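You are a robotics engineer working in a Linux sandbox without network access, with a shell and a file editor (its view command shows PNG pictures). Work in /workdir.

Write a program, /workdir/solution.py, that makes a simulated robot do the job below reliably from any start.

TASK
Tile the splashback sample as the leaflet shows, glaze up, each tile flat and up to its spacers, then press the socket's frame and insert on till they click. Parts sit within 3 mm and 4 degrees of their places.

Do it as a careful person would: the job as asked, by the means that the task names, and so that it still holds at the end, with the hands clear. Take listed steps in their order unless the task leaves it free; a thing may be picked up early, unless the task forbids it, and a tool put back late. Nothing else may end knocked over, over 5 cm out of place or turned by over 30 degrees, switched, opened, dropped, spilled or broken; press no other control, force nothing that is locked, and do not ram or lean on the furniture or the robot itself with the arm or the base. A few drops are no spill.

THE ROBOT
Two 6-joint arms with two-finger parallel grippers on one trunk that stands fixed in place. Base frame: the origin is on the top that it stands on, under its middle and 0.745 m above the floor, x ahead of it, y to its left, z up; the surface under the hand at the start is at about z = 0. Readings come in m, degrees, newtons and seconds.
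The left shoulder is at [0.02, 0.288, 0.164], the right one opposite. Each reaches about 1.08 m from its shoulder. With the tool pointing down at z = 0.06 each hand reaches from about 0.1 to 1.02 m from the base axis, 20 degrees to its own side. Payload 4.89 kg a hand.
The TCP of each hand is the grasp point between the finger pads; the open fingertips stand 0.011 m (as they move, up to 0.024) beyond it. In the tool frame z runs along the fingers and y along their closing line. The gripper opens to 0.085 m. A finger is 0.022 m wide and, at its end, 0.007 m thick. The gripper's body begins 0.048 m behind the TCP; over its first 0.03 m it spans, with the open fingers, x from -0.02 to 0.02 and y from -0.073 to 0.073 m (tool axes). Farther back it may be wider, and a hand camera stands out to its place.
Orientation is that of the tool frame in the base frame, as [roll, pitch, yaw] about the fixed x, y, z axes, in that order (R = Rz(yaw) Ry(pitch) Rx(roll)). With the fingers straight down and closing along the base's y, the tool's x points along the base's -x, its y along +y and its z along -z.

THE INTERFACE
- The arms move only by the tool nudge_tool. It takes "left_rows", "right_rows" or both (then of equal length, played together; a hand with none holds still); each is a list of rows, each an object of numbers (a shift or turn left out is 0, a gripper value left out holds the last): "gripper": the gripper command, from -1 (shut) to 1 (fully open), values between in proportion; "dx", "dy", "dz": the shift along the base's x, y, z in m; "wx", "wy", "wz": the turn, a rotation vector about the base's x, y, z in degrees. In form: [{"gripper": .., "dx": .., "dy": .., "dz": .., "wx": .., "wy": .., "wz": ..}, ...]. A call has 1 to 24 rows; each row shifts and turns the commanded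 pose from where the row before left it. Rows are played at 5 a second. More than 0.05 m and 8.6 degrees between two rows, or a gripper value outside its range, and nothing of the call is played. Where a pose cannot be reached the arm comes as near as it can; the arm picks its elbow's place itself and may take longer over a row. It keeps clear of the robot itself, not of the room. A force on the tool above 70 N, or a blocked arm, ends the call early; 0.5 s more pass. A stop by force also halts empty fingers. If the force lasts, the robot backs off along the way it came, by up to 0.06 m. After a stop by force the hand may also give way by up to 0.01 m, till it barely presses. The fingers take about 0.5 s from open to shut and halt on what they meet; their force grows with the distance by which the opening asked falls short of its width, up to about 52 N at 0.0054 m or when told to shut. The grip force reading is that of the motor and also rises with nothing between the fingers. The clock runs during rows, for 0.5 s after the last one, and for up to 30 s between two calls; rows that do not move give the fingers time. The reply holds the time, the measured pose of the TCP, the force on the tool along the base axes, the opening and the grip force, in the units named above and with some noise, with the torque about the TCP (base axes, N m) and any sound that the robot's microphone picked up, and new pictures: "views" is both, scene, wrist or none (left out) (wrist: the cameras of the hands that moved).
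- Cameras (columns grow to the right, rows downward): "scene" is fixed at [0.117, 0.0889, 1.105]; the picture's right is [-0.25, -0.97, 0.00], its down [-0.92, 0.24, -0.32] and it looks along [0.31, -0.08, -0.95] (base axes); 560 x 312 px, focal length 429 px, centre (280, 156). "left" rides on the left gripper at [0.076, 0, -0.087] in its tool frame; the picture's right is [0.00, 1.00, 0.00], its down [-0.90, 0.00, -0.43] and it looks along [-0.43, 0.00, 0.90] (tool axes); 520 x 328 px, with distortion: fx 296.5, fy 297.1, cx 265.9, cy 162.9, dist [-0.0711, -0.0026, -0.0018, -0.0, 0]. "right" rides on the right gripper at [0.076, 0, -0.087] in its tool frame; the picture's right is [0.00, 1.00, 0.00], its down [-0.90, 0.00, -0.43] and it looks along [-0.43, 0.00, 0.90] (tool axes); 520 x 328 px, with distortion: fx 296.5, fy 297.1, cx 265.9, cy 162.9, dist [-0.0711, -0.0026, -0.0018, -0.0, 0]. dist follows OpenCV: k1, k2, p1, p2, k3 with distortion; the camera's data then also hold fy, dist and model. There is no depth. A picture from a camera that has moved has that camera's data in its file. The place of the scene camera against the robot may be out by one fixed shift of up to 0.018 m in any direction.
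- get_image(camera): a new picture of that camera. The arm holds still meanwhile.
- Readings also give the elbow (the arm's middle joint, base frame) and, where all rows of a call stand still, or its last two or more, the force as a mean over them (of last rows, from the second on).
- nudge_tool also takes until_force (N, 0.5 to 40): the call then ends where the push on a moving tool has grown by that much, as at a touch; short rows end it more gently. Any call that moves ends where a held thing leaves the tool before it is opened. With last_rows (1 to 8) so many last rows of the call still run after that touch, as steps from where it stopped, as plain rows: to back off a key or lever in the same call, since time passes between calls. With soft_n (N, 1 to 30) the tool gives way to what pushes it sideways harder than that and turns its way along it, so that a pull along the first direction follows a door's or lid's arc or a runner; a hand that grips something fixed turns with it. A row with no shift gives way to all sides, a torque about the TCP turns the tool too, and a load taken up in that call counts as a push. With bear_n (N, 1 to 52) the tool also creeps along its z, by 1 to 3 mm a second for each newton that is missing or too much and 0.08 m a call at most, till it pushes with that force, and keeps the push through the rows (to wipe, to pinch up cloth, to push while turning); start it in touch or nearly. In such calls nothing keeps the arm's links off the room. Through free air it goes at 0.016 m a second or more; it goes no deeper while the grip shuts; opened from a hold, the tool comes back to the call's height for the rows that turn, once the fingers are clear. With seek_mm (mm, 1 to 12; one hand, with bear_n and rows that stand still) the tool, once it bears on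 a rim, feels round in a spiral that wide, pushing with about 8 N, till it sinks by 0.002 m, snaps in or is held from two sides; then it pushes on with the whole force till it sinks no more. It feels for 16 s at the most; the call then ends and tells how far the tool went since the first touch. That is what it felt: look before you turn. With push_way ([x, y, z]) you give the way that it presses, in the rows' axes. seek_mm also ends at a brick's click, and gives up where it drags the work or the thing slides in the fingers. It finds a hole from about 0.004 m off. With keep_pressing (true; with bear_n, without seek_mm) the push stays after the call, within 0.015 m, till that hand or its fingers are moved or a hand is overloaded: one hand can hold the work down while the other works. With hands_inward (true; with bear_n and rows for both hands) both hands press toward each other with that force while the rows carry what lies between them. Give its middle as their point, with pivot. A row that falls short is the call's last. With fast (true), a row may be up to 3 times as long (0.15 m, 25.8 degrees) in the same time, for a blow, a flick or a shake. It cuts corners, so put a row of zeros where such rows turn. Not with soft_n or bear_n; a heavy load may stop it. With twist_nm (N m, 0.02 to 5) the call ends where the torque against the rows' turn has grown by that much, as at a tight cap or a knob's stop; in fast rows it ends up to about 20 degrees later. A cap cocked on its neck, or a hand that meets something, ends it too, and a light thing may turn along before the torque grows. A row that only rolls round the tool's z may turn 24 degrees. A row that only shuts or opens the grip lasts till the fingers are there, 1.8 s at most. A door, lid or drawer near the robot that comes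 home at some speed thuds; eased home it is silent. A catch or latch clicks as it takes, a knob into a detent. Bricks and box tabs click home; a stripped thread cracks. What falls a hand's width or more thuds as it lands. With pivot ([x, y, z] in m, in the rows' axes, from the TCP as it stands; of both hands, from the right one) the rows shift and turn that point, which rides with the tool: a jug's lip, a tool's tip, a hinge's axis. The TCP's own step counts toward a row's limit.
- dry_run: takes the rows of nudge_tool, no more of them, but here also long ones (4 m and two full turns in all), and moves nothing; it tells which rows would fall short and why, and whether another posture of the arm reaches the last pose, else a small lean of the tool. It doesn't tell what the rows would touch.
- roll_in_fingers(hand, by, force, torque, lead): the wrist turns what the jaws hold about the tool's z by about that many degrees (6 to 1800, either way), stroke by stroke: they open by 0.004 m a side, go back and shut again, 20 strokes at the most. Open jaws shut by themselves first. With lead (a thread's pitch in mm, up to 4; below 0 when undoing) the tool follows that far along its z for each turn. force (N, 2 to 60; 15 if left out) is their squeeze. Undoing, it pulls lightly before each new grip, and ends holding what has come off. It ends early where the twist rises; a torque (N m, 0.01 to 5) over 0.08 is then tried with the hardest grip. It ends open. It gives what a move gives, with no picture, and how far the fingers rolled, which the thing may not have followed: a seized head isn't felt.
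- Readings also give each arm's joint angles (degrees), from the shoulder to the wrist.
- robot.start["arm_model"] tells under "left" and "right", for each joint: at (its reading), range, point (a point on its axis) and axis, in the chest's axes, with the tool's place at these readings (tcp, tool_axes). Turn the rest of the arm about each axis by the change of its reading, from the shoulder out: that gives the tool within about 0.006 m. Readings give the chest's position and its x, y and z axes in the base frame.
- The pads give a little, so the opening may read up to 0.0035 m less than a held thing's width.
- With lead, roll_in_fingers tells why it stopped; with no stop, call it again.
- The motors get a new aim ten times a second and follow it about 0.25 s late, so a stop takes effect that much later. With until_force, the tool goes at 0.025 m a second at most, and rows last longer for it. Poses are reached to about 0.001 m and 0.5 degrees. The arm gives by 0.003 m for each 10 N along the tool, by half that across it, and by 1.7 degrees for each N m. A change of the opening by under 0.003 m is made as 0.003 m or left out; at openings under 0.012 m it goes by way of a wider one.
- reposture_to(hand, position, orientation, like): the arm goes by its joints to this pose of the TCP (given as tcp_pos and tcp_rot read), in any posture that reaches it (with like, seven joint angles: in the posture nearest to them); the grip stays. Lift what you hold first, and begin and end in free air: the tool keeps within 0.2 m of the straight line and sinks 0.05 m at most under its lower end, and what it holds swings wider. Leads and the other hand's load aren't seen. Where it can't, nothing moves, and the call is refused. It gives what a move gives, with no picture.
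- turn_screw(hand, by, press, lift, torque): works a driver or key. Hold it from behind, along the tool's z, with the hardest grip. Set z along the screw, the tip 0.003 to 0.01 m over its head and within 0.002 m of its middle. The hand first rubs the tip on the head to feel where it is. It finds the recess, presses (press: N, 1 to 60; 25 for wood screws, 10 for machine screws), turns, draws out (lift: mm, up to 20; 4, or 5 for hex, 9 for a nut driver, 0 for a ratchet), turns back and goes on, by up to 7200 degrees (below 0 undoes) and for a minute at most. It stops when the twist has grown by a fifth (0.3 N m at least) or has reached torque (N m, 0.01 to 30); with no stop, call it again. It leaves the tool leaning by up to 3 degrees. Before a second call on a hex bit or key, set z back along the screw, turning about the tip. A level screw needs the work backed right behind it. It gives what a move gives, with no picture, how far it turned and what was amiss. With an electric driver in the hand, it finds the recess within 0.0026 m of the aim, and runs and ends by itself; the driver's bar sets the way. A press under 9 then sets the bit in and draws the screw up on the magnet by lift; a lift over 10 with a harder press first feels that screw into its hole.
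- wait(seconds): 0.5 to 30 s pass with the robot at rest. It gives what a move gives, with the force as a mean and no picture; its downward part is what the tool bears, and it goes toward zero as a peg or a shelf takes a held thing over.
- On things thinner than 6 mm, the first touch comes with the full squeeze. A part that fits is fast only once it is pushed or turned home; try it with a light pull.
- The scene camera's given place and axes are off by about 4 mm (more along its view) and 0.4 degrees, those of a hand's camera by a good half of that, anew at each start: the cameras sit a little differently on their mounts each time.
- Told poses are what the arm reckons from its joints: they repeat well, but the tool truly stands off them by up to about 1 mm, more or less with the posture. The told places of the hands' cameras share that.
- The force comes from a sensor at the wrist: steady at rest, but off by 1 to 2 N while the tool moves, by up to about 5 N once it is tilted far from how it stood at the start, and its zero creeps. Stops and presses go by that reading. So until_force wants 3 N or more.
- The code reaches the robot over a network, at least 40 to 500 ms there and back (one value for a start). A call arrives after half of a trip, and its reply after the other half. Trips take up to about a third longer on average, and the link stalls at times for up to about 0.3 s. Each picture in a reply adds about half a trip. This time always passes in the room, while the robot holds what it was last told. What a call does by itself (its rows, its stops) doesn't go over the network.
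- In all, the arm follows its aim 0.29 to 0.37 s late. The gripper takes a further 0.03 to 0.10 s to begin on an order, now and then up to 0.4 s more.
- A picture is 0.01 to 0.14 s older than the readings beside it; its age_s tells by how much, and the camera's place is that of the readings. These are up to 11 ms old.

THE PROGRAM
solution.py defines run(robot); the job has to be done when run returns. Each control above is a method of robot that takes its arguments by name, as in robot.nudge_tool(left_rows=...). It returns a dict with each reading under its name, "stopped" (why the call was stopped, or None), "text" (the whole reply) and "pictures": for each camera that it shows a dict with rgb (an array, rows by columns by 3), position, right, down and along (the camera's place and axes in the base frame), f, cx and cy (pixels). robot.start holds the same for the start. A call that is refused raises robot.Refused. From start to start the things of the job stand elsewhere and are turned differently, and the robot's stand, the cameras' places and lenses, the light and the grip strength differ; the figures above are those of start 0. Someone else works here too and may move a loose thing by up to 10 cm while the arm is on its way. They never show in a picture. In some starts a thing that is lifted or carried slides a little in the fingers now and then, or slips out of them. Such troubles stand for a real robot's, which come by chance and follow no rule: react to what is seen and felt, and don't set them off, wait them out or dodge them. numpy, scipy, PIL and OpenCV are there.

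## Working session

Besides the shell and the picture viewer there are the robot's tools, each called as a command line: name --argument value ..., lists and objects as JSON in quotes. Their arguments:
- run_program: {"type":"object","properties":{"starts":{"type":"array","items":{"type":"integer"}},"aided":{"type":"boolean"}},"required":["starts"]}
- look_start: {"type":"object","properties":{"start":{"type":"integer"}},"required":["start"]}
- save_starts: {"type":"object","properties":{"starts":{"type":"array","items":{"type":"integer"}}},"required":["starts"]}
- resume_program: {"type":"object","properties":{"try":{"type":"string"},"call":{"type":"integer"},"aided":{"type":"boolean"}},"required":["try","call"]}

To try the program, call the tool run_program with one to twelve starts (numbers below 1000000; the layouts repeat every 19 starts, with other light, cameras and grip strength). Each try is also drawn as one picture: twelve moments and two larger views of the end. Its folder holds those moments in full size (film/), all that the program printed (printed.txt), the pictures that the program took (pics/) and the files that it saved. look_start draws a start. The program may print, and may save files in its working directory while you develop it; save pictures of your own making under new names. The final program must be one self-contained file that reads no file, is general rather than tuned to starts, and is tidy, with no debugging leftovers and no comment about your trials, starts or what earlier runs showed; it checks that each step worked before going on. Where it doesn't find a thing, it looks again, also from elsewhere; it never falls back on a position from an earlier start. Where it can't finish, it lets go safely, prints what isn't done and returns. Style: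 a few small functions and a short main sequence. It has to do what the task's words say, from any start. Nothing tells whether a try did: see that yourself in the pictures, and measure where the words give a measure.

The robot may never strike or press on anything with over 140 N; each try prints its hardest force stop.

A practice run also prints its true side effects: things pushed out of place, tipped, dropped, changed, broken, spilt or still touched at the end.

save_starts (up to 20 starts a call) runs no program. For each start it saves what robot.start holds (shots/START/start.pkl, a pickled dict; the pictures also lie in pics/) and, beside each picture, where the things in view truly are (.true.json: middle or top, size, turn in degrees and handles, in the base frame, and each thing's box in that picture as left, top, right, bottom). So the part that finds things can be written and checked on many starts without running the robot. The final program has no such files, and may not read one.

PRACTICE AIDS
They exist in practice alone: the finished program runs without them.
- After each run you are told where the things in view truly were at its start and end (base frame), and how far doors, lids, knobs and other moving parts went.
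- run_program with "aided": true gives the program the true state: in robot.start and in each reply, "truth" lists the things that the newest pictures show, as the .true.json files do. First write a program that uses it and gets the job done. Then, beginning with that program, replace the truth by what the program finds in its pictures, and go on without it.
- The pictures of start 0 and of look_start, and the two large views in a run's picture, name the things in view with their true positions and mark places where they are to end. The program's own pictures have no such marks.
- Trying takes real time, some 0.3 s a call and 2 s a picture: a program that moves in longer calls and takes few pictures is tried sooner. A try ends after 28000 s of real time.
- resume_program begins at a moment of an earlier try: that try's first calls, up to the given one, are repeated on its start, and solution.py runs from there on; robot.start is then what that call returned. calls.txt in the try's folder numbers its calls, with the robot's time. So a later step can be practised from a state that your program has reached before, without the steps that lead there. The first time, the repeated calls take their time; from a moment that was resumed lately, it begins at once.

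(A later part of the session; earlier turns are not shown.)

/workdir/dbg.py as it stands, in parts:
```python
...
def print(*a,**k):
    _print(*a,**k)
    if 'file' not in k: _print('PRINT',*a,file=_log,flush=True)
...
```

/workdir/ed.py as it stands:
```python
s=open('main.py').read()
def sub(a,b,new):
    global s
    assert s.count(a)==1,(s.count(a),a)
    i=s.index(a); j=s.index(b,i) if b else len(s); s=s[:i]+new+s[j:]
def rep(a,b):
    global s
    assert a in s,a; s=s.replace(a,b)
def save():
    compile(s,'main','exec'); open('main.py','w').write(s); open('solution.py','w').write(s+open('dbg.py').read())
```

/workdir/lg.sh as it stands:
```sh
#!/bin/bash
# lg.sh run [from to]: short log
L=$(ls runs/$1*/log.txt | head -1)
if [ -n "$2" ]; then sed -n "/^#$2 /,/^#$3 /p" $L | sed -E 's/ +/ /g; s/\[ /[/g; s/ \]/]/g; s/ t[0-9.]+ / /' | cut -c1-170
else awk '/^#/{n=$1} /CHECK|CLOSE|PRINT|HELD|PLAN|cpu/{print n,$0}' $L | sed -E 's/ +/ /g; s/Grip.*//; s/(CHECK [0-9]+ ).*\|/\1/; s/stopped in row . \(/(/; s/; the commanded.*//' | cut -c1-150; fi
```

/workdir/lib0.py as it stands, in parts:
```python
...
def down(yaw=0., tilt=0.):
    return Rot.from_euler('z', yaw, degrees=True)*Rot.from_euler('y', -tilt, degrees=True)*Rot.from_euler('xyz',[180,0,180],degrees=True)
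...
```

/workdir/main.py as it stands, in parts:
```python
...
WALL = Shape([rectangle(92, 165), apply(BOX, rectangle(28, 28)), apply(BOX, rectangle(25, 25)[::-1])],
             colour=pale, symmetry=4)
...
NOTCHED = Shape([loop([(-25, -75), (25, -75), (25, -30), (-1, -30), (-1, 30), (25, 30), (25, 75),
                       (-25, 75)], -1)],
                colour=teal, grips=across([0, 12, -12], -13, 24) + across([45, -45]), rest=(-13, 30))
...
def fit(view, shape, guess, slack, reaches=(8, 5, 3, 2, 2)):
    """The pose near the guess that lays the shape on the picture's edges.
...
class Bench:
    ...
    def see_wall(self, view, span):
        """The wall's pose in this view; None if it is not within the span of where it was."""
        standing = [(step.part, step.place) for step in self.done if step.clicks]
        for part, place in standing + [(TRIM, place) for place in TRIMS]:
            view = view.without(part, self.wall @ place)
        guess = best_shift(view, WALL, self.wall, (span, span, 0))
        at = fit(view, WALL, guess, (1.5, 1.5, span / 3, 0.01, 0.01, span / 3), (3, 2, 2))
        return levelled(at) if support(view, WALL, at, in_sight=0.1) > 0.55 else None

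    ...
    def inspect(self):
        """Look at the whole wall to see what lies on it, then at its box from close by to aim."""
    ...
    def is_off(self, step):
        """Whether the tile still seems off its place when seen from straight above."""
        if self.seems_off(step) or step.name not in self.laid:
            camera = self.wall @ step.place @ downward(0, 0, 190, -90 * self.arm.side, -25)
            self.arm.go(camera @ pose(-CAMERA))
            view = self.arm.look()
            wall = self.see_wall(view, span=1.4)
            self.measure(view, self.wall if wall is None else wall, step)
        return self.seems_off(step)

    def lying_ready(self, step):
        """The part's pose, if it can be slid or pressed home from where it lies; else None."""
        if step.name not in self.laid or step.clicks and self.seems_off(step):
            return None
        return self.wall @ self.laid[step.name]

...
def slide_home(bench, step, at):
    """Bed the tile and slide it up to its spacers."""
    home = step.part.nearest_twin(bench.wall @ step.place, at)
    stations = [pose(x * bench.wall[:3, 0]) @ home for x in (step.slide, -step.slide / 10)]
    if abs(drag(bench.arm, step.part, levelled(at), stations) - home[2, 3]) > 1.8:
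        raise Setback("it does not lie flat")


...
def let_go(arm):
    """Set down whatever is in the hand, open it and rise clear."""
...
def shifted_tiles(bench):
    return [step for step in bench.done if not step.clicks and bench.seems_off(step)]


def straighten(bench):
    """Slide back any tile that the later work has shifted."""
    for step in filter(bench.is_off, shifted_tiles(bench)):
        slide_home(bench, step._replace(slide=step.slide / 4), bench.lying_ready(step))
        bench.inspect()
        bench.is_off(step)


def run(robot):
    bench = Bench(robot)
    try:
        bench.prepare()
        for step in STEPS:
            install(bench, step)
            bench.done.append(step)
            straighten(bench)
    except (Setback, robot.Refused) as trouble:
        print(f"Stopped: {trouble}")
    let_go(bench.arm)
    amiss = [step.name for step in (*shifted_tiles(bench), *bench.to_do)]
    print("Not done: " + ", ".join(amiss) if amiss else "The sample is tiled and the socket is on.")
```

```bash
cd /workdir && sed -n 336,642p main.py
```

```text
    return guess @ pose(shifts[sharpness(view, shape, guess, shifts).argmax()])


def support(view, shape, at, in_sight=0.4):
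    """The share of the outline in sight that lies on edges, less if a whole side is missing."""
    pixels, _, offsets = find_edges(view, shape, at, 2)
    visible = sample(view.clear, pixels) > 0.5
    if visible.mean() < in_sight:
        return 0
    hit = np.clip(1.7 - np.abs(offsets), 0.6 * sample(view.blown, pixels), 1)
    sides = [hit[visible & (shape.side == number)] for number in np.unique(shape.side)]
    missing = sum(len(side) > 5 and side.mean() < 0.3 for side in sides)
    return hit[visible].mean() - 0.08 * missing


def outline_matches(view, part, plane, cell=2.5):
    """Poses in the plane at which the picture's edges run like the part's outline."""
    drop = view.camera[2, 3] - plane[2, 3]
    middle = apply(inv(plane), view.camera[:3, 3] - view.camera[:3, 2] * drop / view.camera[2, 2])
    radius = int(norm(part.half) / cell) + 2
    xs, ys = (c + np.arange(-0.6 * drop - 100, 0.6 * drop + 100, cell) for c in middle[:2])
    grid = apply(plane, np.stack(np.broadcast_arrays(xs[:, None], ys, 0), -1))
    pixels = view.project(grid)
    along_x, along_y = np.gradient(cv2.GaussianBlur(sample(view.rgb, pixels), (0, 0), 0.8), axis=(0, 1))
    field = ((along_x + 1j * along_y) ** 2).sum(2)
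    field *= sample(view.clear, pixels) * (np.abs(grid[..., 2] - 50) < 80) / (np.abs(field) + 100)
    field = np.float32(np.dstack([field.real, field.imag]))
    best = np.zeros(np.subtract(field.shape[:2], 2 * radius))
    yaws = np.zeros_like(best)
    for yaw in np.arange(-180 / part.symmetry, 180 / part.symmetry, 130 / radius):
        turn = level(0, 0, 0, yaw)
        i, j, _ = np.int32(np.round(apply(turn, part.points) / cell) + radius).T
        nx, ny, _ = apply(turn, part.inward).T
        template = np.zeros((2 * radius + 1, 2 * radius + 1, 2), np.float32)
        np.add.at(template, (i, j), np.c_[nx * nx - ny * ny, 2 * nx * ny] / len(i))
        score = cv2.matchTemplate(field, template, cv2.TM_CCORR)
        yaws[score > best] = yaw
        best = np.maximum(best, score)
    peaks = np.argwhere((best == cv2.dilate(best, np.ones((11, 11)))) & (best > 0.4))
    peaks = sorted(map(tuple, peaks), key=lambda peak: -best[peak])[:12]
    return [plane @ level(xs[i + radius], ys[j + radius], 0, yaws[i, j]) for i, j in peaks]


def has_colour(view, part, at):
    colours = view.read(view.rgb, apply(at, part.face))
    return len(colours) > 0 and np.mean(part.colour(*colours.T) > 0) > (0.6 if part.colour is pale else 0.2)


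def likeness(view, part, at, in_sight=0.4):
    """The outline's support, if it is sharp all round a plain face of the part's colour; else 0."""
    share = support(view, part, at, in_sight)
    if not share or not has_colour(view, part, at):
        return 0
    pixels = view.project(apply(at, [part.points, part.silhouette(view, at)]))[:, part.side >= 0]
    outline = sample(view.slope + 255 * (view.blown + 1 - view.clear), pixels).max(0)
    face = view.read(view.slope, apply(at, part.face))
    contrast = np.percentile(outline, 12) / (np.percentile(face, 80) + 0.1)
    return share * (part in (WALL, INSERT) or contrast > (2 if part.colour is pale else 0.8))


def align_pin_holes(view, at):
    """The insert's pose with its y through the two dark pin holes; None if there are none."""
    def paleness(option):
        patches = [[(x, y + dy, -7) for x in range(-4, 5) for dy in range(-4, 5)] for y in (-9.5, 9.5)]
        grey = sample(view.rgb, view.project(apply(option, patches))).mean(2)
        return (grey.min(1) / (np.percentile(grey, 75) + 1)).max()

    at = min((at, at @ level(0, 0, 0, 90)), key=paleness)
    return at if paleness(at) < 0.82 else None


def detect(view, part, plane, in_sight):
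    """Every such part in the picture that lies face up with its top near the plane."""
    found = []
    for guess in outline_matches(view, part, plane):
        if not has_colour(view, part, guess):
            continue
        free = fit(view, part, guess, (10, 10, 15, 6, 6, 4), (8, 6, 4, 3, 2, 2))
        flat = fit(view, part, levelled(free), (6, 6, 10, 0.01, 0.01, 2), (4, 3, 2, 2))
        doubt = 0.05 if tilt_of(free) < max(distance(free, view.camera) / 50, 3) else 0
        at = free if support(view, part, free) - doubt > support(view, part, flat) else flat
        share = likeness(view, part, at, in_sight)
        if part is INSERT:
            at = align_pin_holes(view, at)
        if share > 0.75 and at is not None and -15 < at[2, 3] - part.height < 90:
            found.append(Found(part, at, share - distance(at, view.camera) / 3000))
    return found


def find_near(view, part, place):
    """The part's pose, if it lies flat on this place or not far off it; else None."""
    guesses = [twin for at in outline_matches(view, part, place) for twin in part.twins(at)]
    guesses = [best_shift(view, part, guess, (2.1, 3.5, 0))
               for guess in [place] + guesses if near(guess, place, 25, 20)]
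    fits = [fit(view, part, guess, (2, 2, 0.5, 0.5, 0.5, 3), (3, 2, 2)) for guess in guesses]
    at = max(fits, key=lambda at: likeness(view, part, at))
    return at if likeness(view, part, at) > 0.7 else None


# ---------------------------------------------------------------- one arm

class Arm:
    def __init__(self, robot, name, side):
        self.robot, self.name, self.side = robot, name, side
        self.foot = level(60, 420 * side, 0)
        self.mount, self.clicked = np.eye(4), False
        self.reply = robot.wait(seconds=0.5)
        self.swing = [self.foot @ level(0, 0, 0, turn * side)
                      @ downward(400, -134 * side, 330, -40 * side) for turn in range(0, 161, 32)]

    @property
    def at(self):
        turn = Rotation.from_euler("xyz", self.reply[self.name + "_tcp_rot"], degrees=True)
        return pose(np.multiply(self.reply[self.name + "_tcp_pos"], 1000), turn.as_rotvec(degrees=True))

    @property
    def gap(self):
        return 1000 * self.reply[self.name + "_finger_gap"]

    def holds(self):
        return self.gap > 5 and self.reply[self.name + "_grasp_force"] > 15

    @staticmethod
    def row(shift=(0, 0, 0), turn=(0, 0, 0)):
        values = np.r_[np.divide(shift, 1000), turn].tolist()
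        return dict(zip(("dx", "dy", "dz", "wx", "wy", "wz"), values))

    def rows(self, goals, mm=40, degrees=8):
        """Rows along straight lines through the goals; the wrist turns by way of its middle."""
        middle, path = downward(0, 0, 0, -40 * self.side), [self.at]
        for goal in goals:
            ends = [np.r_[at[:3, 3], turn_of(at @ inv(middle))] for at in (path[-1], goal)]
            span = ends[1] - ends[0]
            count = int(max(norm(span[:3]) / mm, norm(span[3:]) / degrees)) + 1
            path += [pose(v[:3], v[3:]) @ middle for v in np.linspace(*ends, count + 1)[1:]]
        return [self.row(b[:3, 3] - a[:3, 3], turn_of(b @ inv(a))) for a, b in zip(path, path[1:])]

    def play(self, rows, **options):
        """Play the rows; False if something stopped them."""
        for first in range(0, len(rows), 24):
            self.reply = self.robot.nudge_tool(**{self.name + "_rows": rows[first:first + 24]}, **options)
            self.clicked |= any(sound in str(self.reply.get("heard")) for sound in ("snap", "click"))
            if self.reply["stopped"]:
                return False
        return True

    def reaches(self, *goals):
        rows = self.rows(goals, mm=1000, degrees=45)
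        return "every row is in reach" in self.robot.dry_run(**{self.name + "_rows": rows})["text"]

    def go(self, *goals):
        if not self.play(self.rows(goals) + [self.row()]) or not near(self.at, goals[-1], 5, 3):
            raise Setback(self.reply["stopped"] or f"the {self.name} hand fell short of its goal")

    def settle(self, goal):
        """Go to the goal and take up what error is left."""
        self.go(goal)
        for _ in range(4):
            shift, turn = goal[:3, 3] - self.at[:3, 3], turn_of(goal @ inv(self.at))
            shift, turn = shift * (np.abs(shift) > 0.5), turn * (np.abs(turn) > 0.3)
            if not shift.any() and not turn.any():
                return
            self.play([self.row(0.5 * shift, 0.5 * turn), self.row()])

    def shift(self, way, pace=20, **options):
        count = int(norm(way) / pace) + 1
        return self.play([self.row(np.divide(way, count))] * count, **options)

    def rise(self, by):
        """Go up; a call that is cut short as the fingers come off something is carried on."""
        height = self.at[2, 3] + by
        for _ in range(3):
            if self.shift((0, 0, height - self.at[2, 3])):
                return

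    def feel(self, way, pace=1.2, force=4):
        """Move until the hand or its load touches something; True if it did."""
        return not self.shift(way, pace, until_force=force)

    def rub(self, goal, force):
        """Move sideways to the goal while bearing down."""
        rows = self.rows([raised(goal, self.at[2, 3] - goal[2, 3])], mm=1.2, degrees=1)
        self.play([self.row()] * 2 + rows + [self.row()] * 2, bear_n=force)

    def jaws(self, gap):
        self.play([{"gripper": float(np.clip(gap / 42.5 - 1, -1, 1))}, self.row()])

    def picture(self):
        return self.robot.get_image(camera=self.name)["pictures"][self.name]

    def look(self):
        view = View(self.picture(), self.at @ self.mount @ inv(self.at))
        for side in (1, -1):
            view.hide(apply(self.at, finger(self.gap, side)))
        return view

    def calibrate(self):
        """Find how the camera sits from the open pads; averaging blurs what lies behind them."""
        self.jaws(OPEN)
        pictures = []
        for k in range(6):
            self.go(downward(400 - 15 * k, (300 - 30 * k) * self.side, 300, -60 * self.side))
            pictures.append(self.picture())
            if len(pictures) < 3:
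                continue
            view = View({**pictures[-1], "rgb": np.mean([p["rgb"] for p in pictures], 0)})
            guess = best_shift(view, PADS, self.at, (7, 7, 7))
            pads = fit(view, PADS, guess, (3, 3, 3, 0.2, 0.2, 0.2), (3, 2, 2))
            if support(view, PADS, pads) > 0.8:
                self.mount = inv(pads) @ self.at
                return
        raise Setback(f"the {self.name} camera does not make out its fingers")

    def park(self):
        """Swing round to the back, so that the other arm has the whole bench."""
        self.go(*self.swing)

    def unpark(self):
        self.go(*self.swing[::-1])


# ---------------------------------------------------------------- what is where

class Bench:
    def __init__(self, robot):
        self.arm, self.idle = Arm(robot, "left", 1), Arm(robot, "right", -1)
        self.wall = self.board = None
        self.loose, self.laid, self.done, self.failed_grasps = [], {}, [], []

    @property
    def to_do(self):
        return STEPS[len(self.done):]

    def prepare(self):
        self.idle.calibrate()
        self.idle.park()
        self.arm.calibrate()
        for attempt in range(3):
            self.survey(attempt)
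            if self.wall is not None:
                self.inspect()
                self.board = self.wall @ level(-43, 0, -47)
                return
        raise Setback("the sample wall is not to be seen")

    def swap_arms(self):
        self.arm.park()
        self.arm, self.idle = self.idle, self.arm
        self.arm.unpark()
        self.inspect()

    def survey(self, attempt, slopes=()):
        """Look over the bench for the wall and the loose parts; each attempt looks from elsewhere."""
        x, shift, yaw, lean = ((340, 0, 90, -15), (330, -60, 60, -5), (400, 30, 20, -20))[attempt % 3]
        arm, views = self.arm, []
        arm.jaws(OPEN)
        for y in (350, 200, 50, -100, -250):
            spot = downward(x, (y + shift) * arm.side, 320, -yaw * arm.side, lean)
            if arm.reaches(spot):
                arm.go(spot)
                views.append(arm.look())
        walls = [found for view in views for found in detect(view, WALL, level(0, 0, 56), in_sight=0.6)]
        if walls:
            self.wall = levelled(max(walls, key=lambda found: found.score).at)
        if self.wall is not None:
            self.find_loose(views, slopes, in_sight=0.8)

    def search(self, attempt):
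        """Survey the bench for a lost part, which may lean on the wall's front or ends."""
        edges = ((180, (92, 0, 0)), (90, (160, 0, 8)), (-90, (160, 0, 8)))
        self.survey(attempt, [self.wall @ level(0, 0, 0, yaw) @ pose(edge, (0, tilt, 0)) @ level(30, 0, 8)
                              for yaw, edge in edges for tilt in (25, 43, 60)])

    def over_wall(self, at):
        return (np.abs(apply(inv(self.wall), at[:3, 3])[:2]) < WALL.half - 5).all()

    def find_loose(self, views, slopes, in_sight):
        """Note and give the likeliest sightings of the parts that are still to be laid.

        The part that is next in turn is also sought on the given slopes.
        """
        def merit(one):
            laid = min([distance(one.at, self.wall @ step.place) for step in self.done] + [np.inf])
            buried = self.over_wall(one.at) and one.at[2, 3] < self.wall[2, 3]
            return 0 if buried or laid < 5 else one.score - 0.2 * (laid < 25)

        wanted, seen = [step.part for step in self.to_do], []
        sought = [*product(set(wanted), (level(0, 0, 22), level(0, 0, 64))), *product(wanted[:1], slopes)]
        found = [one for view in views for part, plane in sought for one in detect(view, part, plane, in_sight)]
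        for one in sorted(filter(merit, found), key=merit, reverse=True):
            alike = sum(other.part is one.part for other in seen)
            if alike < wanted.count(one.part) and all(apart(one.at, other.at) > 35 for other in seen):
                seen.append(one)
        for one in seen:
            self.forget(one.at)
        self.loose += seen
        return seen

    def forget(self, at):
        self.loose = [one for one in self.loose if apart(one.at, at) > 35]

    def see_wall(self, view, span):
        """The wall's pose in this view; None if it is not within the span of where it was."""
        standing = [(step.part, step.place) for step in self.done if step.clicks]
        for part, place in standing + [(TRIM, place) for place in TRIMS]:
            view = view.without(part, self.wall @ place)
        guess = best_shift(view, WALL, self.wall, (span, span, 0))
```

run_program --starts '[0,24,28,3]' --aided true

```text
start 0: the program ran to its end; ended at 783 s after 436 calls; force stops 0; side effects: none; picture: runs/017_start0/film.png
truly, at the start (base frame, m): sample wall block middle [0.428, 0.06, 0.04], turned -90.0 degrees; left corner cut tile middle [0.475, 0.365, 0.02], turned -90.0 degrees; right corner cut tile middle [0.475, -0.245, 0.02], turned -90.0 degrees; whole tile middle [0.39, 0.365, 0.02], turned -90.0 degrees; notched tile middle [0.39, -0.245, 0.02], turned -90.0 degrees; half tile middle [0.305, 0.42, 0.02], turned -90.0 degrees; half tile middle [0.305, 0.31, 0.02], turned -90.0 degrees; half tile middle [0.305, -0.19, 0.02], turned -90.0 degrees; half tile middle [0.305, -0.3, 0.02], turned -90.0 degrees; socket frame middle [0.256, 0.134, 0.014], turned -80.0 degrees; socket insert middle [0.211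, -0.074, 0.019], turned -92.0 degrees; splashback leaflet middle [0.649, 0.097, 0.133], turned -89.0 degrees; tiling kit board middle [0.385, 0.06, 0.016], turned -90.0 degrees
truly, at the end (base frame, m): sample wall block middle [0.428, 0.06, 0.04], turned -90.0 degrees; left corner cut tile middle [0.429, 0.136, 0.06], turned -90.0 degrees; right corner cut tile middle [0.428, -0.017, 0.06], turned -90.0 degrees; whole tile middle [0.481, 0.062, 0.06], turned -90.0 degrees; notched tile middle [0.376, 0.06, 0.06], turned -90.0 degrees; half tile middle [0.376, 0.175, 0.06], turned -90.0 degrees; half tile middle [0.48, 0.174, 0.06], turned -90.0 degrees; half tile middle [0.481, -0.055, 0.06], turned -90.0 degrees; half tile middle [0.376, -0.054, 0.06], turned -90.0 degrees; socket frame middle [0.404, 0.06, 0.069], turned 0.0 degrees; socket insert middle [0.404, 0.06, 0.063], turned -90.0 degrees; tiling kit board middle [0.385, 0.06, 0.016], turned -90.0 degrees; splashback leaflet middle [0.649, 0.097, 0.133], turned -89.0 degrees
whole tile: it slipped out of the fingers
The sample is tiled and the socket is on.

start 24: the program ran to its end; ended at 809 s after 471 calls; force stops 0; side effects: none; picture: runs/017_start24/film.png
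truly, at the start (base frame, m): sample wall block middle [0.378, 0.06, 0.04], turned -90.0 degrees; left corner cut tile middle [0.425, 0.365, 0.02], turned -90.0 degrees; right corner cut tile middle [0.425, -0.245, 0.02], turned -90.0 degrees; whole tile middle [0.34, 0.365, 0.02], turned -90.0 degrees; notched tile middle [0.34, -0.245, 0.02], turned -90.0 degrees; half tile middle [0.255, 0.42, 0.02], turned -90.0 degrees; half tile middle [0.255, 0.31, 0.02], turned -90.0 degrees; half tile middle [0.255, -0.19, 0.02], turned -90.0 degrees; half tile middle [0.255, -0.3, 0.02], turned -90.0 degrees; socket frame middle [0.156, 0.069, 0.011], turned 42.0 degrees; socket insert middle [0.142, -0.134, 0.015], turned 53.0 degrees; splashback leaflet middle [0.604, -0.003, 0.133], turned -93.0 degrees; tiling kit board middle [0.335, 0.06, 0.016], turned -90.0 degrees
truly, at the end (base frame, m): sample wall block middle [0.378, 0.06, 0.04], turned -90.0 degrees; left corner cut tile middle [0.378, 0.137, 0.06], turned -90.0 degrees; right corner cut tile middle [0.378, -0.016, 0.06], turned -90.0 degrees; whole tile middle [0.431, 0.061, 0.06], turned -90.0 degrees; notched tile middle [0.326, 0.06, 0.06], turned -90.0 degrees; half tile middle [0.326, 0.174, 0.06], turned -90.0 degrees; half tile middle [0.431, 0.175, 0.06], turned -90.0 degrees; half tile middle [0.431, -0.055, 0.06], turned -90.0 degrees; half tile middle [0.326, -0.055, 0.06], turned -90.0 degrees; socket frame middle [0.354, 0.06, 0.069], turned 0.0 degrees; socket insert middle [0.354, 0.06, 0.063], turned 90.0 degrees; tiling kit board middle [0.335, 0.06, 0.016], turned -90.0 degrees; splashback leaflet middle [0.604, -0.003, 0.133], turned -93.0 degrees
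The sample is tiled and the socket is on.

start 28: the program ran to its end; ended at 885 s after 509 calls; force stops 0; side effects: none; picture: runs/017_start28/film.png
truly, at the start (base frame, m): sample wall block middle [0.428, 0.06, 0.04], turned -90.0 degrees; left corner cut tile middle [0.475, 0.365, 0.02], turned -90.0 degrees; right corner cut tile middle [0.475, -0.245, 0.02], turned -90.0 degrees; whole tile middle [0.39, 0.365, 0.02], turned -90.0 degrees; notched tile middle [0.39, -0.245, 0.02], turned -90.0 degrees; half tile middle [0.305, 0.42, 0.02], turned -90.0 degrees; half tile middle [0.305, 0.31, 0.02], turned -90.0 degrees; half tile middle [0.305, -0.19, 0.02], turned -90.0 degrees; half tile middle [0.305, -0.3, 0.02], turned -90.0 degrees; socket frame middle [0.208, 0.068, 0.011], turned 119.0 degrees; socket insert middle [0.27, -0.098, 0.024], turned 78.0 degrees; splashback leaflet middle [0.659, 0.036, 0.133], turned -89.0 degrees; tiling kit board middle [0.385, 0.06, 0.016], turned -90.0 degrees
truly, at the end (base frame, m): sample wall block middle [0.428, 0.06, 0.04], turned -90.0 degrees; left corner cut tile middle [0.428, 0.137, 0.06], turned -90.0 degrees; right corner cut tile middle [0.429, -0.016, 0.06], turned -90.0 degrees; whole tile middle [0.481, 0.06, 0.06], turned -90.0 degrees; notched tile middle [0.376, 0.061, 0.06], turned -90.0 degrees; half tile middle [0.376, 0.175, 0.06], turned -90.0 degrees; half tile middle [0.481, 0.175, 0.06], turned -90.0 degrees; half tile middle [0.481, -0.055, 0.06], turned -90.0 degrees; half tile middle [0.376, -0.055, 0.06], turned -90.0 degrees; socket frame middle [0.404, 0.06, 0.069], turned 90.0 degrees; socket insert middle [0.404, 0.06, 0.063], turned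 90.0 degrees; tiling kit board middle [0.385, 0.06, 0.016], turned -90.0 degrees; splashback leaflet middle [0.659, 0.036, 0.133], turned -89.0 degrees
front left half tile: stopped in row 6 (right hand): the held thing left the tool; the commanded pose is now the measured one
Stopped: it does not lie flat
Not done: notched tile

start 3: the program ran to its end; ended at 793 s after 457 calls; force stops 0; side effects: none; picture: runs/017_start3/film.png
truly, at the start (base frame, m): sample wall block middle [0.406, 0.025, 0.04], turned -90.0 degrees; left corner cut tile middle [0.45, 0.33, 0.02], turned -90.0 degrees; right corner cut tile middle [0.455, -0.28, 0.02], turned -90.0 degrees; whole tile middle [0.365, 0.329, 0.02], turned -90.0 degrees; notched tile middle [0.37, -0.281, 0.02], turned -90.0 degrees; half tile middle [0.28, 0.384, 0.02], turned -90.0 degrees; half tile middle [0.281, 0.274, 0.02], turned -90.0 degrees; half tile middle [0.285, -0.226, 0.02], turned -90.0 degrees; half tile middle [0.286, -0.336, 0.02], turned -90.0 degrees; socket frame middle [0.238, 0.06, 0.014], turned 167.0 degrees; socket insert middle [0.222, -0.139, 0.024], turned -109.0 degrees; splashback leaflet middle [0.646, 0.108, 0.133], turned -87.0 degrees; tiling kit board middle [0.363, 0.024, 0.016], turned -90.0 degrees
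truly, at the end (base frame, m): sample wall block middle [0.406, 0.025, 0.04], turned -90.0 degrees; left corner cut tile middle [0.405, 0.101, 0.06], turned -89.0 degrees; right corner cut tile middle [0.407, -0.052, 0.06], turned -90.0 degrees; whole tile middle [0.458, 0.025, 0.06], turned -90.0 degrees; notched tile middle [0.354, 0.024, 0.06], turned -89.0 degrees; half tile middle [0.353, 0.139, 0.06], turned -90.0 degrees; half tile middle [0.457, 0.141, 0.06], turned -90.0 degrees; half tile middle [0.459, -0.09, 0.06], turned -90.0 degrees; half tile middle [0.355, -0.091, 0.06], turned -90.0 degrees; socket frame middle [0.382, 0.024, 0.069], turned 90.0 degrees; socket insert middle [0.382, 0.024, 0.063], turned -90.0 degrees; splashback leaflet middle [0.646, 0.108, 0.133], turned -87.0 degrees; tiling kit board middle [0.363, 0.024, 0.016], turned -90.0 degrees
The sample is tiled and the socket is on.
```

```bash
cd /workdir && ./lg.sh 017_start28 | tail -32; grep -n "CHECK 9" runs/017_start*/log.txt | cut -c1-520; grep -n CLOSE runs/017_start*/log.txt
```

```text
#199 PLAN left ('back left half tile', 0, 0) 0.4 13.2 59 at 303.2 309.0 22.8 / 0.0 0.0 -0.1
#212 HELD HALF 65.7 114.5 34.5 / -0.1 -0.0 0.4 slid 0.6 0.4 0.2 / -0.0 -0.0 0.1
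#233 CHECK 4  4: -0.3 0.2 -0.4 / -0.0 0.1 -0.2
#242 CHECK 5  5: unseen
#243 PLAN right ('front left half tile', 0, 0) 0.4 13.7 59 at 304.0 421.2 20.4 / -0.0 0.0 -0.1
#246 PLAN right ('front left half tile', 0, 0) 0.4 15.4 59 at 305.6 420.0 23.6 / -0.0 -0.0 -0.1
#258 PRINT front left half tile: (right hand): the held thing left the tool
#265 CHECK 5  5: unseen
#290 CHECK 5  5: unseen
#291 PLAN left ('front left half tile', 0, 0) 0.5 14.9 59 at 333.2 286.9 24.5 / -3.2 9.8 -3.9
#294 PLAN left ('front left half tile', 0, 0) 0.5 6.3 59 at 331.5 287.1 20.8 / 0.7 11.7 -3.9
#307 HELD HALF -66.5 115.0 34.9 / -0.4 -0.3 -0.3 slid 0.0 1.0 -0.0 / -0.0 0.0 -0.1
#327 CHECK 5  5: 0.6 0.3 -0.4 / -0.0 -0.1 0.1
#336 CHECK 6  6: unseen
#337 PLAN right ('back right half tile', 0, 0) 0.4 13.9 59 at 305.9 -190.3 22.6 / -0.0 -0.0 -179.8
#352 HELD HALF 65.1 -115.4 34.3 / 0.0 -0.0 -180.0 slid 0.2 0.6 -0.5 / 0.0 0.0 0.2
#369 CHECK 6  6: -0.3 -0.3 -0.3 / 0.0 0.1 -0.1
#370 PLAN right ('front right half tile', 4, 18) 26.8 0.1 59 at 367.2 -106.7 47.5 / 7.7 13.3 -86.8
#373 PLAN right ('front right half tile', 0, 0) 0.4 13.8 59 at 305.7 -300.7 23.6 / 0.0 -0.0 180.0
#388 HELD HALF -65.9 -115.0 35.4 / -0.0 -0.3 179.6 slid -0.0 0.3 0.9 / -0.0 0.0 -0.1
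#408 CHECK 7  7: 0.6 -0.2 -0.4 / 0.0 -0.1 0.1
#409 PLAN right ('socket frame', 0, 18) 48.5 -3.2 85.3 at 205.5 67.9 5.1 / 0.0 -0.0 29.3
#412 PLAN right ('socket frame', 1, 0) 2.8 12.0 85.3 at 207.6 67.7 15.6 / -1.9 -6.8 29.3
#425 HELD FRAME -24.3 0.4 46.2 / -0.3 0.1 -0.4 slid -0.2 0.1 -0.5 / 0.0 0.0 -0.2
#451 CHECK 8  8: 0.1 -0.3 0.1 / -0.0 0.0 0.2
#452 PLAN right ('socket insert', 0, 0) 0.3 18.9 65 at 270.5 -98.3 38.0 / -0.0 -0.0 168.0
#466 HELD INSERT -24.5 -0.5 53.9 / 0.2 0.5 179.7 slid 0.2 0.2 -3.8 / -0.0 -0.0 -0.0
#493 CHECK 9  9: 0.1 -0.2 -0.2 / 0.0 -0.0 0.1
#495 CLOSE notched tile 0.6 2.4 0.7 / 0.2 0.0 -0.1
#507 PRINT Stopped: it does not lie flat
#509 PRINT Not done: notched tile
#509 cpu 94.677591693
runs/017_start0/log.txt:653:  CHECK 9 0: 0.3 0.3 -0.2 / -0.0 0.0 -0.2 | 1: 0.1 -0.7 -0.1 / -0.1 0.0 -0.1 | 2: 0.8 0.2 -0.2 / -0.2 -0.0 0.0 | 3: -0.1 2.0 -0.4 / 0.3 0.6 0.0 | 4: -0.6 0.1 -0.3 / -0.3 0.2 -0.5 | 5: 0.7 0.8 -0.3 / -0.4 -0.2 -0.2 | 6: -0.4 -0.5 -0.2 / -0.0 0.1 -0.1 | 7: 0.5 0.1 -0.4 / 0.0 -0.1 0.0 | 8: -0.1 -0.1 -0.1 / -0.1 0.0 0.2 | 9: -0.0 -0.1 -0.4 / -0.3 -0.0 0.7
runs/017_start24/log.txt:658:  CHECK 9 0: 0.1 1.8 -0.1 / 0.1 0.0 0.2 | 1: 0.4 0.1 -0.0 / -0.1 0.0 0.1 | 2: 0.5 -0.1 0.2 / 0.4 -0.0 -0.3 | 3: 0.3 1.3 -0.3 / 0.4 0.5 0.4 | 4: -0.3 2.3 -0.3 / -0.3 0.2 -0.0 | 5: 0.2 1.1 -0.2 / -0.4 -0.0 -0.1 | 6: -0.4 -0.3 -0.3 / -0.0 0.2 0.3 | 7: 0.7 0.2 -0.3 / 0.0 -0.1 -0.2 | 8: 0.2 0.1 0.2 / 0.1 0.0 -0.1 | 9: unseen
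runs/017_start24/log.txt:720:  CHECK 9 0: 0.0 2.0 -0.1 / 0.1 0.0 0.2 | 1: 0.3 0.0 -0.0 / -0.1 0.0 0.2 | 2: 0.5 1.1 -0.1 / -0.1 -0.0 -0.2 | 3: 0.2 1.1 -0.2 / 0.6 0.5 0.5 | 4: -0.3 2.3 -0.2 / -0.4 0.1 0.1 | 5: 0.4 0.6 -0.0 / -0.0 0.0 0.3 | 6: -0.4 -0.4 -0.2 / 0.0 0.2 0.6 | 7: 0.8 -0.0 -0.5 / 0.0 -0.1 -0.2 | 8: 0.1 -0.1 0.1 / 0.2 -0.0 -0.0 | 9: 0.1 0.1 -0.4 / -0.4 -0.0 0.0
runs/017_start28/log.txt:748:  CHECK 9 0: 0.1 1.6 -0.2 / 0.0 0.0 -0.2 | 1: 0.3 0.0 -0.0 / -0.1 0.0 0.2 | 2: 0.9 2.1 -0.2 / -0.1 -0.1 -0.1 | 3: -0.1 -0.3 -0.1 / 0.8 0.6 0.0 | 4: -0.4 0.7 -0.1 / -0.2 0.0 -0.3 | 5: 0.8 1.0 -0.2 / -0.4 -0.0 0.2 | 6: -0.3 -0.5 -0.3 / 0.0 0.1 -0.1 | 7: 0.7 -0.4 -0.3 / 0.0 -0.1 0.2 | 8: -0.0 -0.3 0.1 / 0.1 0.0 0.2 | 9: 0.1 -0.2 -0.2 / 0.0 -0.0 0.1
runs/017_start3/log.txt:640:  CHECK 9 0: 0.1 1.3 -0.2 / -0.0 0.1 -0.1 | 1: -0.0 0.1 -0.1 / -0.0 0.0 0.2 | 2: 0.6 0.4 0.2 / 0.2 0.0 -0.2 | 3: -0.0 0.7 -0.3 / 0.3 0.5 0.0 | 4: -0.4 2.4 -0.3 / -0.4 0.2 -0.4 | 5: 0.7 1.7 -0.3 / -0.3 -0.2 -0.1 | 6: -0.3 -0.1 -0.3 / 0.0 0.1 -0.1 | 7: 0.7 -0.3 -0.5 / 0.0 -0.1 0.0 | 8: 0.1 0.1 0.2 / 0.1 0.0 -0.0 | 9: unseen
runs/017_start3/log.txt:694:  CHECK 9 0: 0.1 1.1 -0.2 / -0.0 0.0 -0.1 | 1: 0.1 -0.2 -0.2 / 0.0 0.1 0.1 | 2: 0.7 0.3 0.2 / 0.4 -0.1 0.0 | 3: 0.1 0.5 -0.4 / 0.2 0.6 0.0 | 4: -0.3 2.3 -0.3 / -0.5 0.2 0.0 | 5: 0.7 1.1 -0.2 / -0.2 -0.1 0.1 | 6: -0.3 -0.4 -0.4 / 0.0 0.2 -0.0 | 7: 0.8 -0.7 -0.5 / 0.0 -0.1 0.1 | 8: 0.1 -0.5 0.2 / 0.3 0.0 -0.1 | 9: 0.1 -0.3 -0.3 / -0.2 -0.0 0.0
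runs/017_start24/log.txt:194:  CLOSE left corner cut tile 0.1 1.0 -0.1 / -0.1 -0.0 0.3
runs/017_start24/log.txt:432:  CLOSE left corner cut tile 0.0 0.8 0.5 / -0.1 -0.1 0.2
runs/017_start24/log.txt:437:  CLOSE back left half tile -0.5 1.1 -0.5 / 0.0 -0.0 0.2
runs/017_start24/log.txt:493:  CLOSE back left half tile -0.5 1.0 -0.6 / 0.0 -0.0 0.0
runs/017_start24/log.txt:725:  CLOSE back left half tile -0.6 1.2 -0.6 / 0.0 -0.0 0.1
runs/017_start28/log.txt:753:  CLOSE notched tile 0.6 2.4 0.7 / 0.2 0.0 -0.1
runs/017_start3/log.txt:426:  CLOSE back left half tile -0.6 1.1 -0.4 / 0.1 0.0 -0.0
runs/017_start3/log.txt:485:  CLOSE back left half tile -0.5 1.1 -0.4 / 0.0 -0.0 0.0
runs/017_start3/log.txt:699:  CLOSE back left half tile -0.5 1.1 -0.4 / 0.1 -0.0 0.0
```

```bash
cd /workdir && ./lg.sh 017_start28 489 509; ./lg.sh 017_start24 | tail -12;  ./lg.sh 017_start3 | tail -12; cat crop.py
```

```text
#489 go<inspect r13 [412.9 9.5 259.9] [179.9 -10.3 -89.9] F [0. -0.4 -0.6] g 39.2 0.1 
#490 jaws<inspect r2 [412.9 9.6 259.8] [179.9 -10.3 -90.] F [-0.3 -0.3 -0.7] g 85.2 0.0 
#491 get_image look<inspect
 TRUE right corner cut tile (0.429, -0.016, 0.06) -90.0 0
 TRUE socket insert (0.404, 0.06, 0.063) 90.0 0
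 see see_wall WALL 0.97 at 428.8 60.1 55.2 / -0.0 -0.0 -0.0
 see find_near<measure LEFT_CUT 1.00 at 428.9 138.3 63.1 / 0.0 0.0 -0.3
 see find_near<measure RIGHT_CUT 1.00 at 429.0 -16.5 63.2 / -0.1 0.0 0.2
 see find_near<measure NOTCHED 0.91 at 376.7 62.2 63.0 / -0.1 -0.1 -0.1
 see find_near<measure WHOLE 1.00 at 481.6 59.8 63.2 / 0.8 0.6 0.0
 see find_near<measure HALF 1.00 at 481.4 175.4 63.1 / -0.2 0.0 -0.4
 see find_near<measure HALF 1.00 at 376.7 175.8 63.0 / -0.4 -0.0 0.2
 see find_near<measure HALF 1.00 at 481.3 -55.1 63.0 / 0.0 0.1 -0.1
 see find_near<measure HALF 1.00 at 376.4 -55.0 62.9 / 0.0 -0.1 0.1
 see find_near<measure FRAME 0.97 at 404.2 59.8 73.3 / 0.1 0.0 0.2
 see find_near<measure INSERT 0.95 at 404.3 59.9 76.0 / 0.0 -0.0 0.1
#492 go<inspect r5 [413.7 90. 130.5] [-179.9 0. -90.1] F [-1.2 0.3 -0.4] g 85.2 0.0 
#493 get_image look<inspect
 see see_wall WALL 0.42 at 428.6 61.0 55.4 / -0.0 -0.0 -0.1
 CHECK 9 0: 0.1 1.6 -0.2 / 0.0 0.0 -0.2 | 1: 0.3 0.0 -0.0 / -0.1 0.0 0.2 | 2: 0.9 2.1 -0.2 / -0.1 -0.1 -0.1 | 3: -0.1 -0.3 -0.1 / 0.8 0.6 0.0 | 4: -0.4 0.7 -0.1 / -0.2 0.
#494 go<is_off<straighten r5 [376.4 92.3 143.] [-179.6 -24.6 -90.2] F [-0.2 -1.2 -1.] g 85.2 0.1 
#495 get_image look<is_off<straighten
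 see see_wall WALL 1.00 at 428.6 58.7 55.4 / -0.0 -0.0 -0.0
 see find_near<measure NOTCHED 1.00 at 376.2 61.1 64.1 / 0.2 0.0 -0.2
 CLOSE notched tile 0.6 2.4 0.7 / 0.2 0.0 -0.1
#496 jaws<rest_on<drag<slide_home r2 [376.6 92.2 142.9] [180. -24.8 -90.1] F [0. -0.9 -1.7] g 30.0 0.1 
#497 go<rest_on<drag<slide_home r13 [362.8 61.9 142.5] [179.9 0.2 179.8] F [-0.3 0.1 -0.6] g 30.0 0.0 
#498 go<settle<rest_on<drag r2 [363.7 62.4 102.8] [-179.8 -0.3 179.8] F [-1.1 -0.1 0.] g 30.0 0.1 
#499 settle<rest_on<drag<slide_home r2 [363.7 62.4 102.9] [-179.8 -0.3 179.8] F [-1.1 0.1 0.2] g 30.0 0.0 
#500 settle<rest_on<drag<slide_home r2 [363.7 62.4 102.9] [-179.8 -0.3 179.8] F [-0.7 -0.2 -0.1] g 30.0 0.2 
#501 settle<rest_on<drag<slide_home r2 [363.5 62.6 101.8] [179.9 0.2 179.9] F [-0.5 -0.8 0.] g 30.0 0.1 
#502 settle<rest_on<drag<slide_home r2 [363.8 62.6 103.1] [179.9 0.2 179.8] F [-0.6 -0.5 -0.6] g 30.0 0.0 
#503 feel<rest_on<drag r15 {'until_force': 4} [363.6 62.5 97.8] [-180. 0.2 179.9] F [-0.7 -0.1 0.8] g 30.0 0.0 STOP row 6 (right hand): touch the 
#504 rub<drag<slide_home<straighten r8 {'bear_n': 6} [360.6 60.7 97.6] [-179.9 0.4 179.9] F [2.3 1.6 4.7] g 30.4 0.5 
#505 rub<drag<slide_home<straighten r7 {'bear_n': 6} [361. 60.8 97.6] [-179.9 0. -180.] F [-4.1 0.3 5.9] g 30.4 0.9 
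#506 rub<drag<slide_home<straighten r7 {'bear_n': 6} [363. 60.2 97.4] [-179.9 0. -180.] F [-4.1 0.3 5.] g 30.4 0.7 
#507 rise<drag<slide_home r2 [364.8 59.3 115.3] [-179.8 0.1 179.9] F [-0.1 -0.6 -1.1] g 30.0 0.0 
PRINT Stopped: it does not lie flat
#508 jaws<let_go r2 [364.8 59.3 115.3] [-179.8 0.1 179.9] F [-0.1 -0.4 -1.2] g 35.2 0.0 
#509 rise<let_go r6 [364.4 59.1 219.2] [-179.8 0.1 179.9] F [0.1 -0.3 -0.6] g 35.2 0.0 
#379 CHECK 7  7: 0.8 -0.6 -0.3 / 0.4 -0.1 0.2
#380 PLAN left ('socket frame', 0, -18) 60.8 -7.2 85 at 150.2 68.1 2.9 / -0.0 -0.0 42.3
#383 PLAN left ('socket frame', 1, 0) 2.5 12.6 85.3 at 155.3 69.5 15.5 / -1.8 -6.4 42.1
#397 HELD FRAME -23.9 0.2 45.9 / -0.2 -0.1 0.1 slid -0.1 0.2 -0.5 / -0.0 -0.0 0.2
#418 CHECK 8  8: 0.1 0.1 0.3 / -0.1 0.0 -0.0
#427 CHECK 9  9: unseen
#428 PLAN right ('socket insert', 0, 0) 0.4 35.3 65 at 142.8 -133.8 29.6 / -0.0 -0.0 -37.0
#442 HELD INSERT -24.6 0.2 57.2 / 0.1 0.3 0.4 slid -0.4 -0.0 -0.7 / 0.0 -0.0 0.1
#467 CHECK 9  9: 0.1 0.1 -0.4 / -0.4 -0.0 0.0
#469 CLOSE back left half tile -0.6 1.2 -0.6 / 0.0 -0.0 0.1
#471 PRINT The sample is tiled and the socket is on.
#471 cpu 75.47833364799999
#352 HELD HALF -66.2 -114.0 34.9 / -0.3 0.1 -0.0 slid 0.1 0.6 0.0 / -0.0 0.0 -0.0
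#375 CHECK 7  7: 0.7 -1.2 -0.2 / 0.3 -0.0 -0.1
#376 PLAN left ('socket frame', 0, 0) 0.9 7.5 85.3 at 238.9 60.4 16.7 / -0.0 -0.0 -12.6
#389 HELD FRAME -24.0 -0.1 46.5 / -0.2 0.3 -89.8 slid 0.4 0.6 0.1 / 0.0 -0.0 -0.0
#409 CHECK 8  8: 0.1 0.1 0.1 / -0.1 0.0 -0.2
#418 CHECK 9  9: unseen
#419 PLAN right ('socket insert', 0, 0) 0.2 38.4 65 at 222.3 -139.1 38.8 / -0.0 0.0 161.1
#434 HELD INSERT -24.9 0.6 58.4 / -0.1 -0.2 -179.9 slid 0.1 0.3 0.2 / -0.0 0.0 0.1
#453 CHECK 9  9: 0.1 -0.3 -0.3 / -0.2 -0.0 0.0
#455 CLOSE back left half tile -0.5 1.1 -0.4 / 0.1 -0.0 0.0
#457 PRINT The sample is tiled and the socket is on.
#457 cpu 67.937755315
from vv import *
def crop(v,P,ats,centre,R,N=400):
    c=v.project(centre); S=N/2/R
    im=cv2.warpAffine(v.raw[:,:,::-1],np.float32([[S,0,N/2-S*c[0]],[0,S,N/2-S*c[1]]]),(N,N),flags=cv2.INTER_CUBIC)
    for at,col in zip(ats,((0,0,255),(255,0,0))):
        for u in (v.project(apply(at,P.points))-c)*S+N/2: cv2.circle(im,(int(round(u[0])),int(round(u[1]))),1,col,-1)
    cv2.putText(im,v.fn,(3,14),0,0.45,(0,255,255),1); return im
def logged(run,n,name):
    import re
    txt=open(glob.glob(f'runs/{run}*/log.txt')[0]).read(); i=txt.index(f'#{n} get_image')
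    m=re.search(rf'see \S+ {name} \S+ at (.*) / (.*)',txt[i:]); return pose(list(map(float,m[1].split())),list(map(float,m[2].split())))
if __name__=='__main__':
    L=[]
    for a in sys.argv[1:]:
        run,n,name,x,y,R=a.split(':'); v=load(run,int(n)); at=logged(run,int(n),name)
        L.append(crop(v,getattr(M,name),[at],apply(at,(float(x),float(y),0)),float(R)))
    mont(L,min(4,len(L)))
```

```bash
cd /workdir && python3 vv.py 1 2.2 017_start28:495
```

```text
(no output)
```

View /workdir/v/a.png

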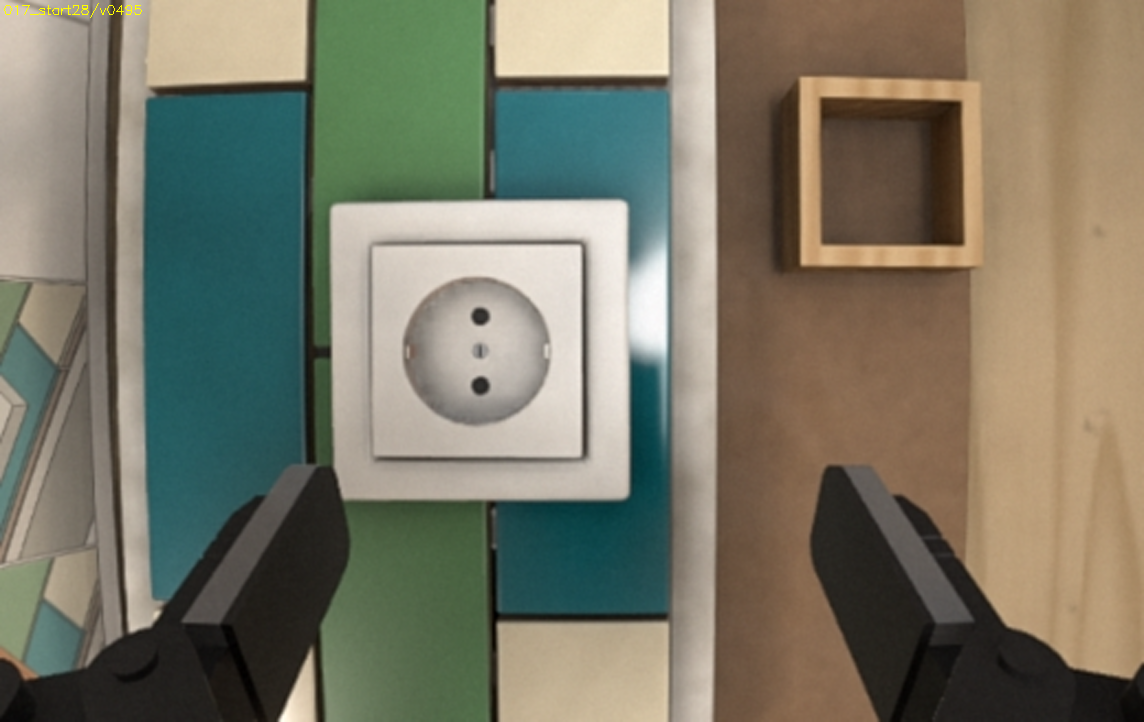

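```bash
cd /workdir && python3 - <<'EOF'
from ed import *
rep("""        at = fit(view, WALL, guess, (1.5, 1.5, span / 3, 0.01, 0.01, span / 3), (3, 2, 2))
""","""        slack = max(span / 3, 0.5)
        at = fit(view, WALL, guess, (1.5, 1.5, slack, 0.01, 0.01, slack), (3, 2, 2))
""")
rep("self.see_wall(view, span=1.4)","self.see_wall(view, span=0)")
sub("def straighten(bench):","def run(robot):",'''def straighten(bench):
    """Slide back any tile that the later work has shifted, unless the frame holds it down."""
    for step in filter(bench.is_off, shifted_tiles(bench)):
        if step.part is NOTCHED and bench.done[-1].clicks:
            continue
        try:
            slide_home(bench, step._replace(slide=step.slide / 4), bench.lying_ready(step))
        except Setback as setback:
            print(f"{step.name}: {setback}")
            let_go(bench.arm)
        bench.inspect()
        bench.is_off(step)


''')
save()
EOF
```

```text
(no output)
```

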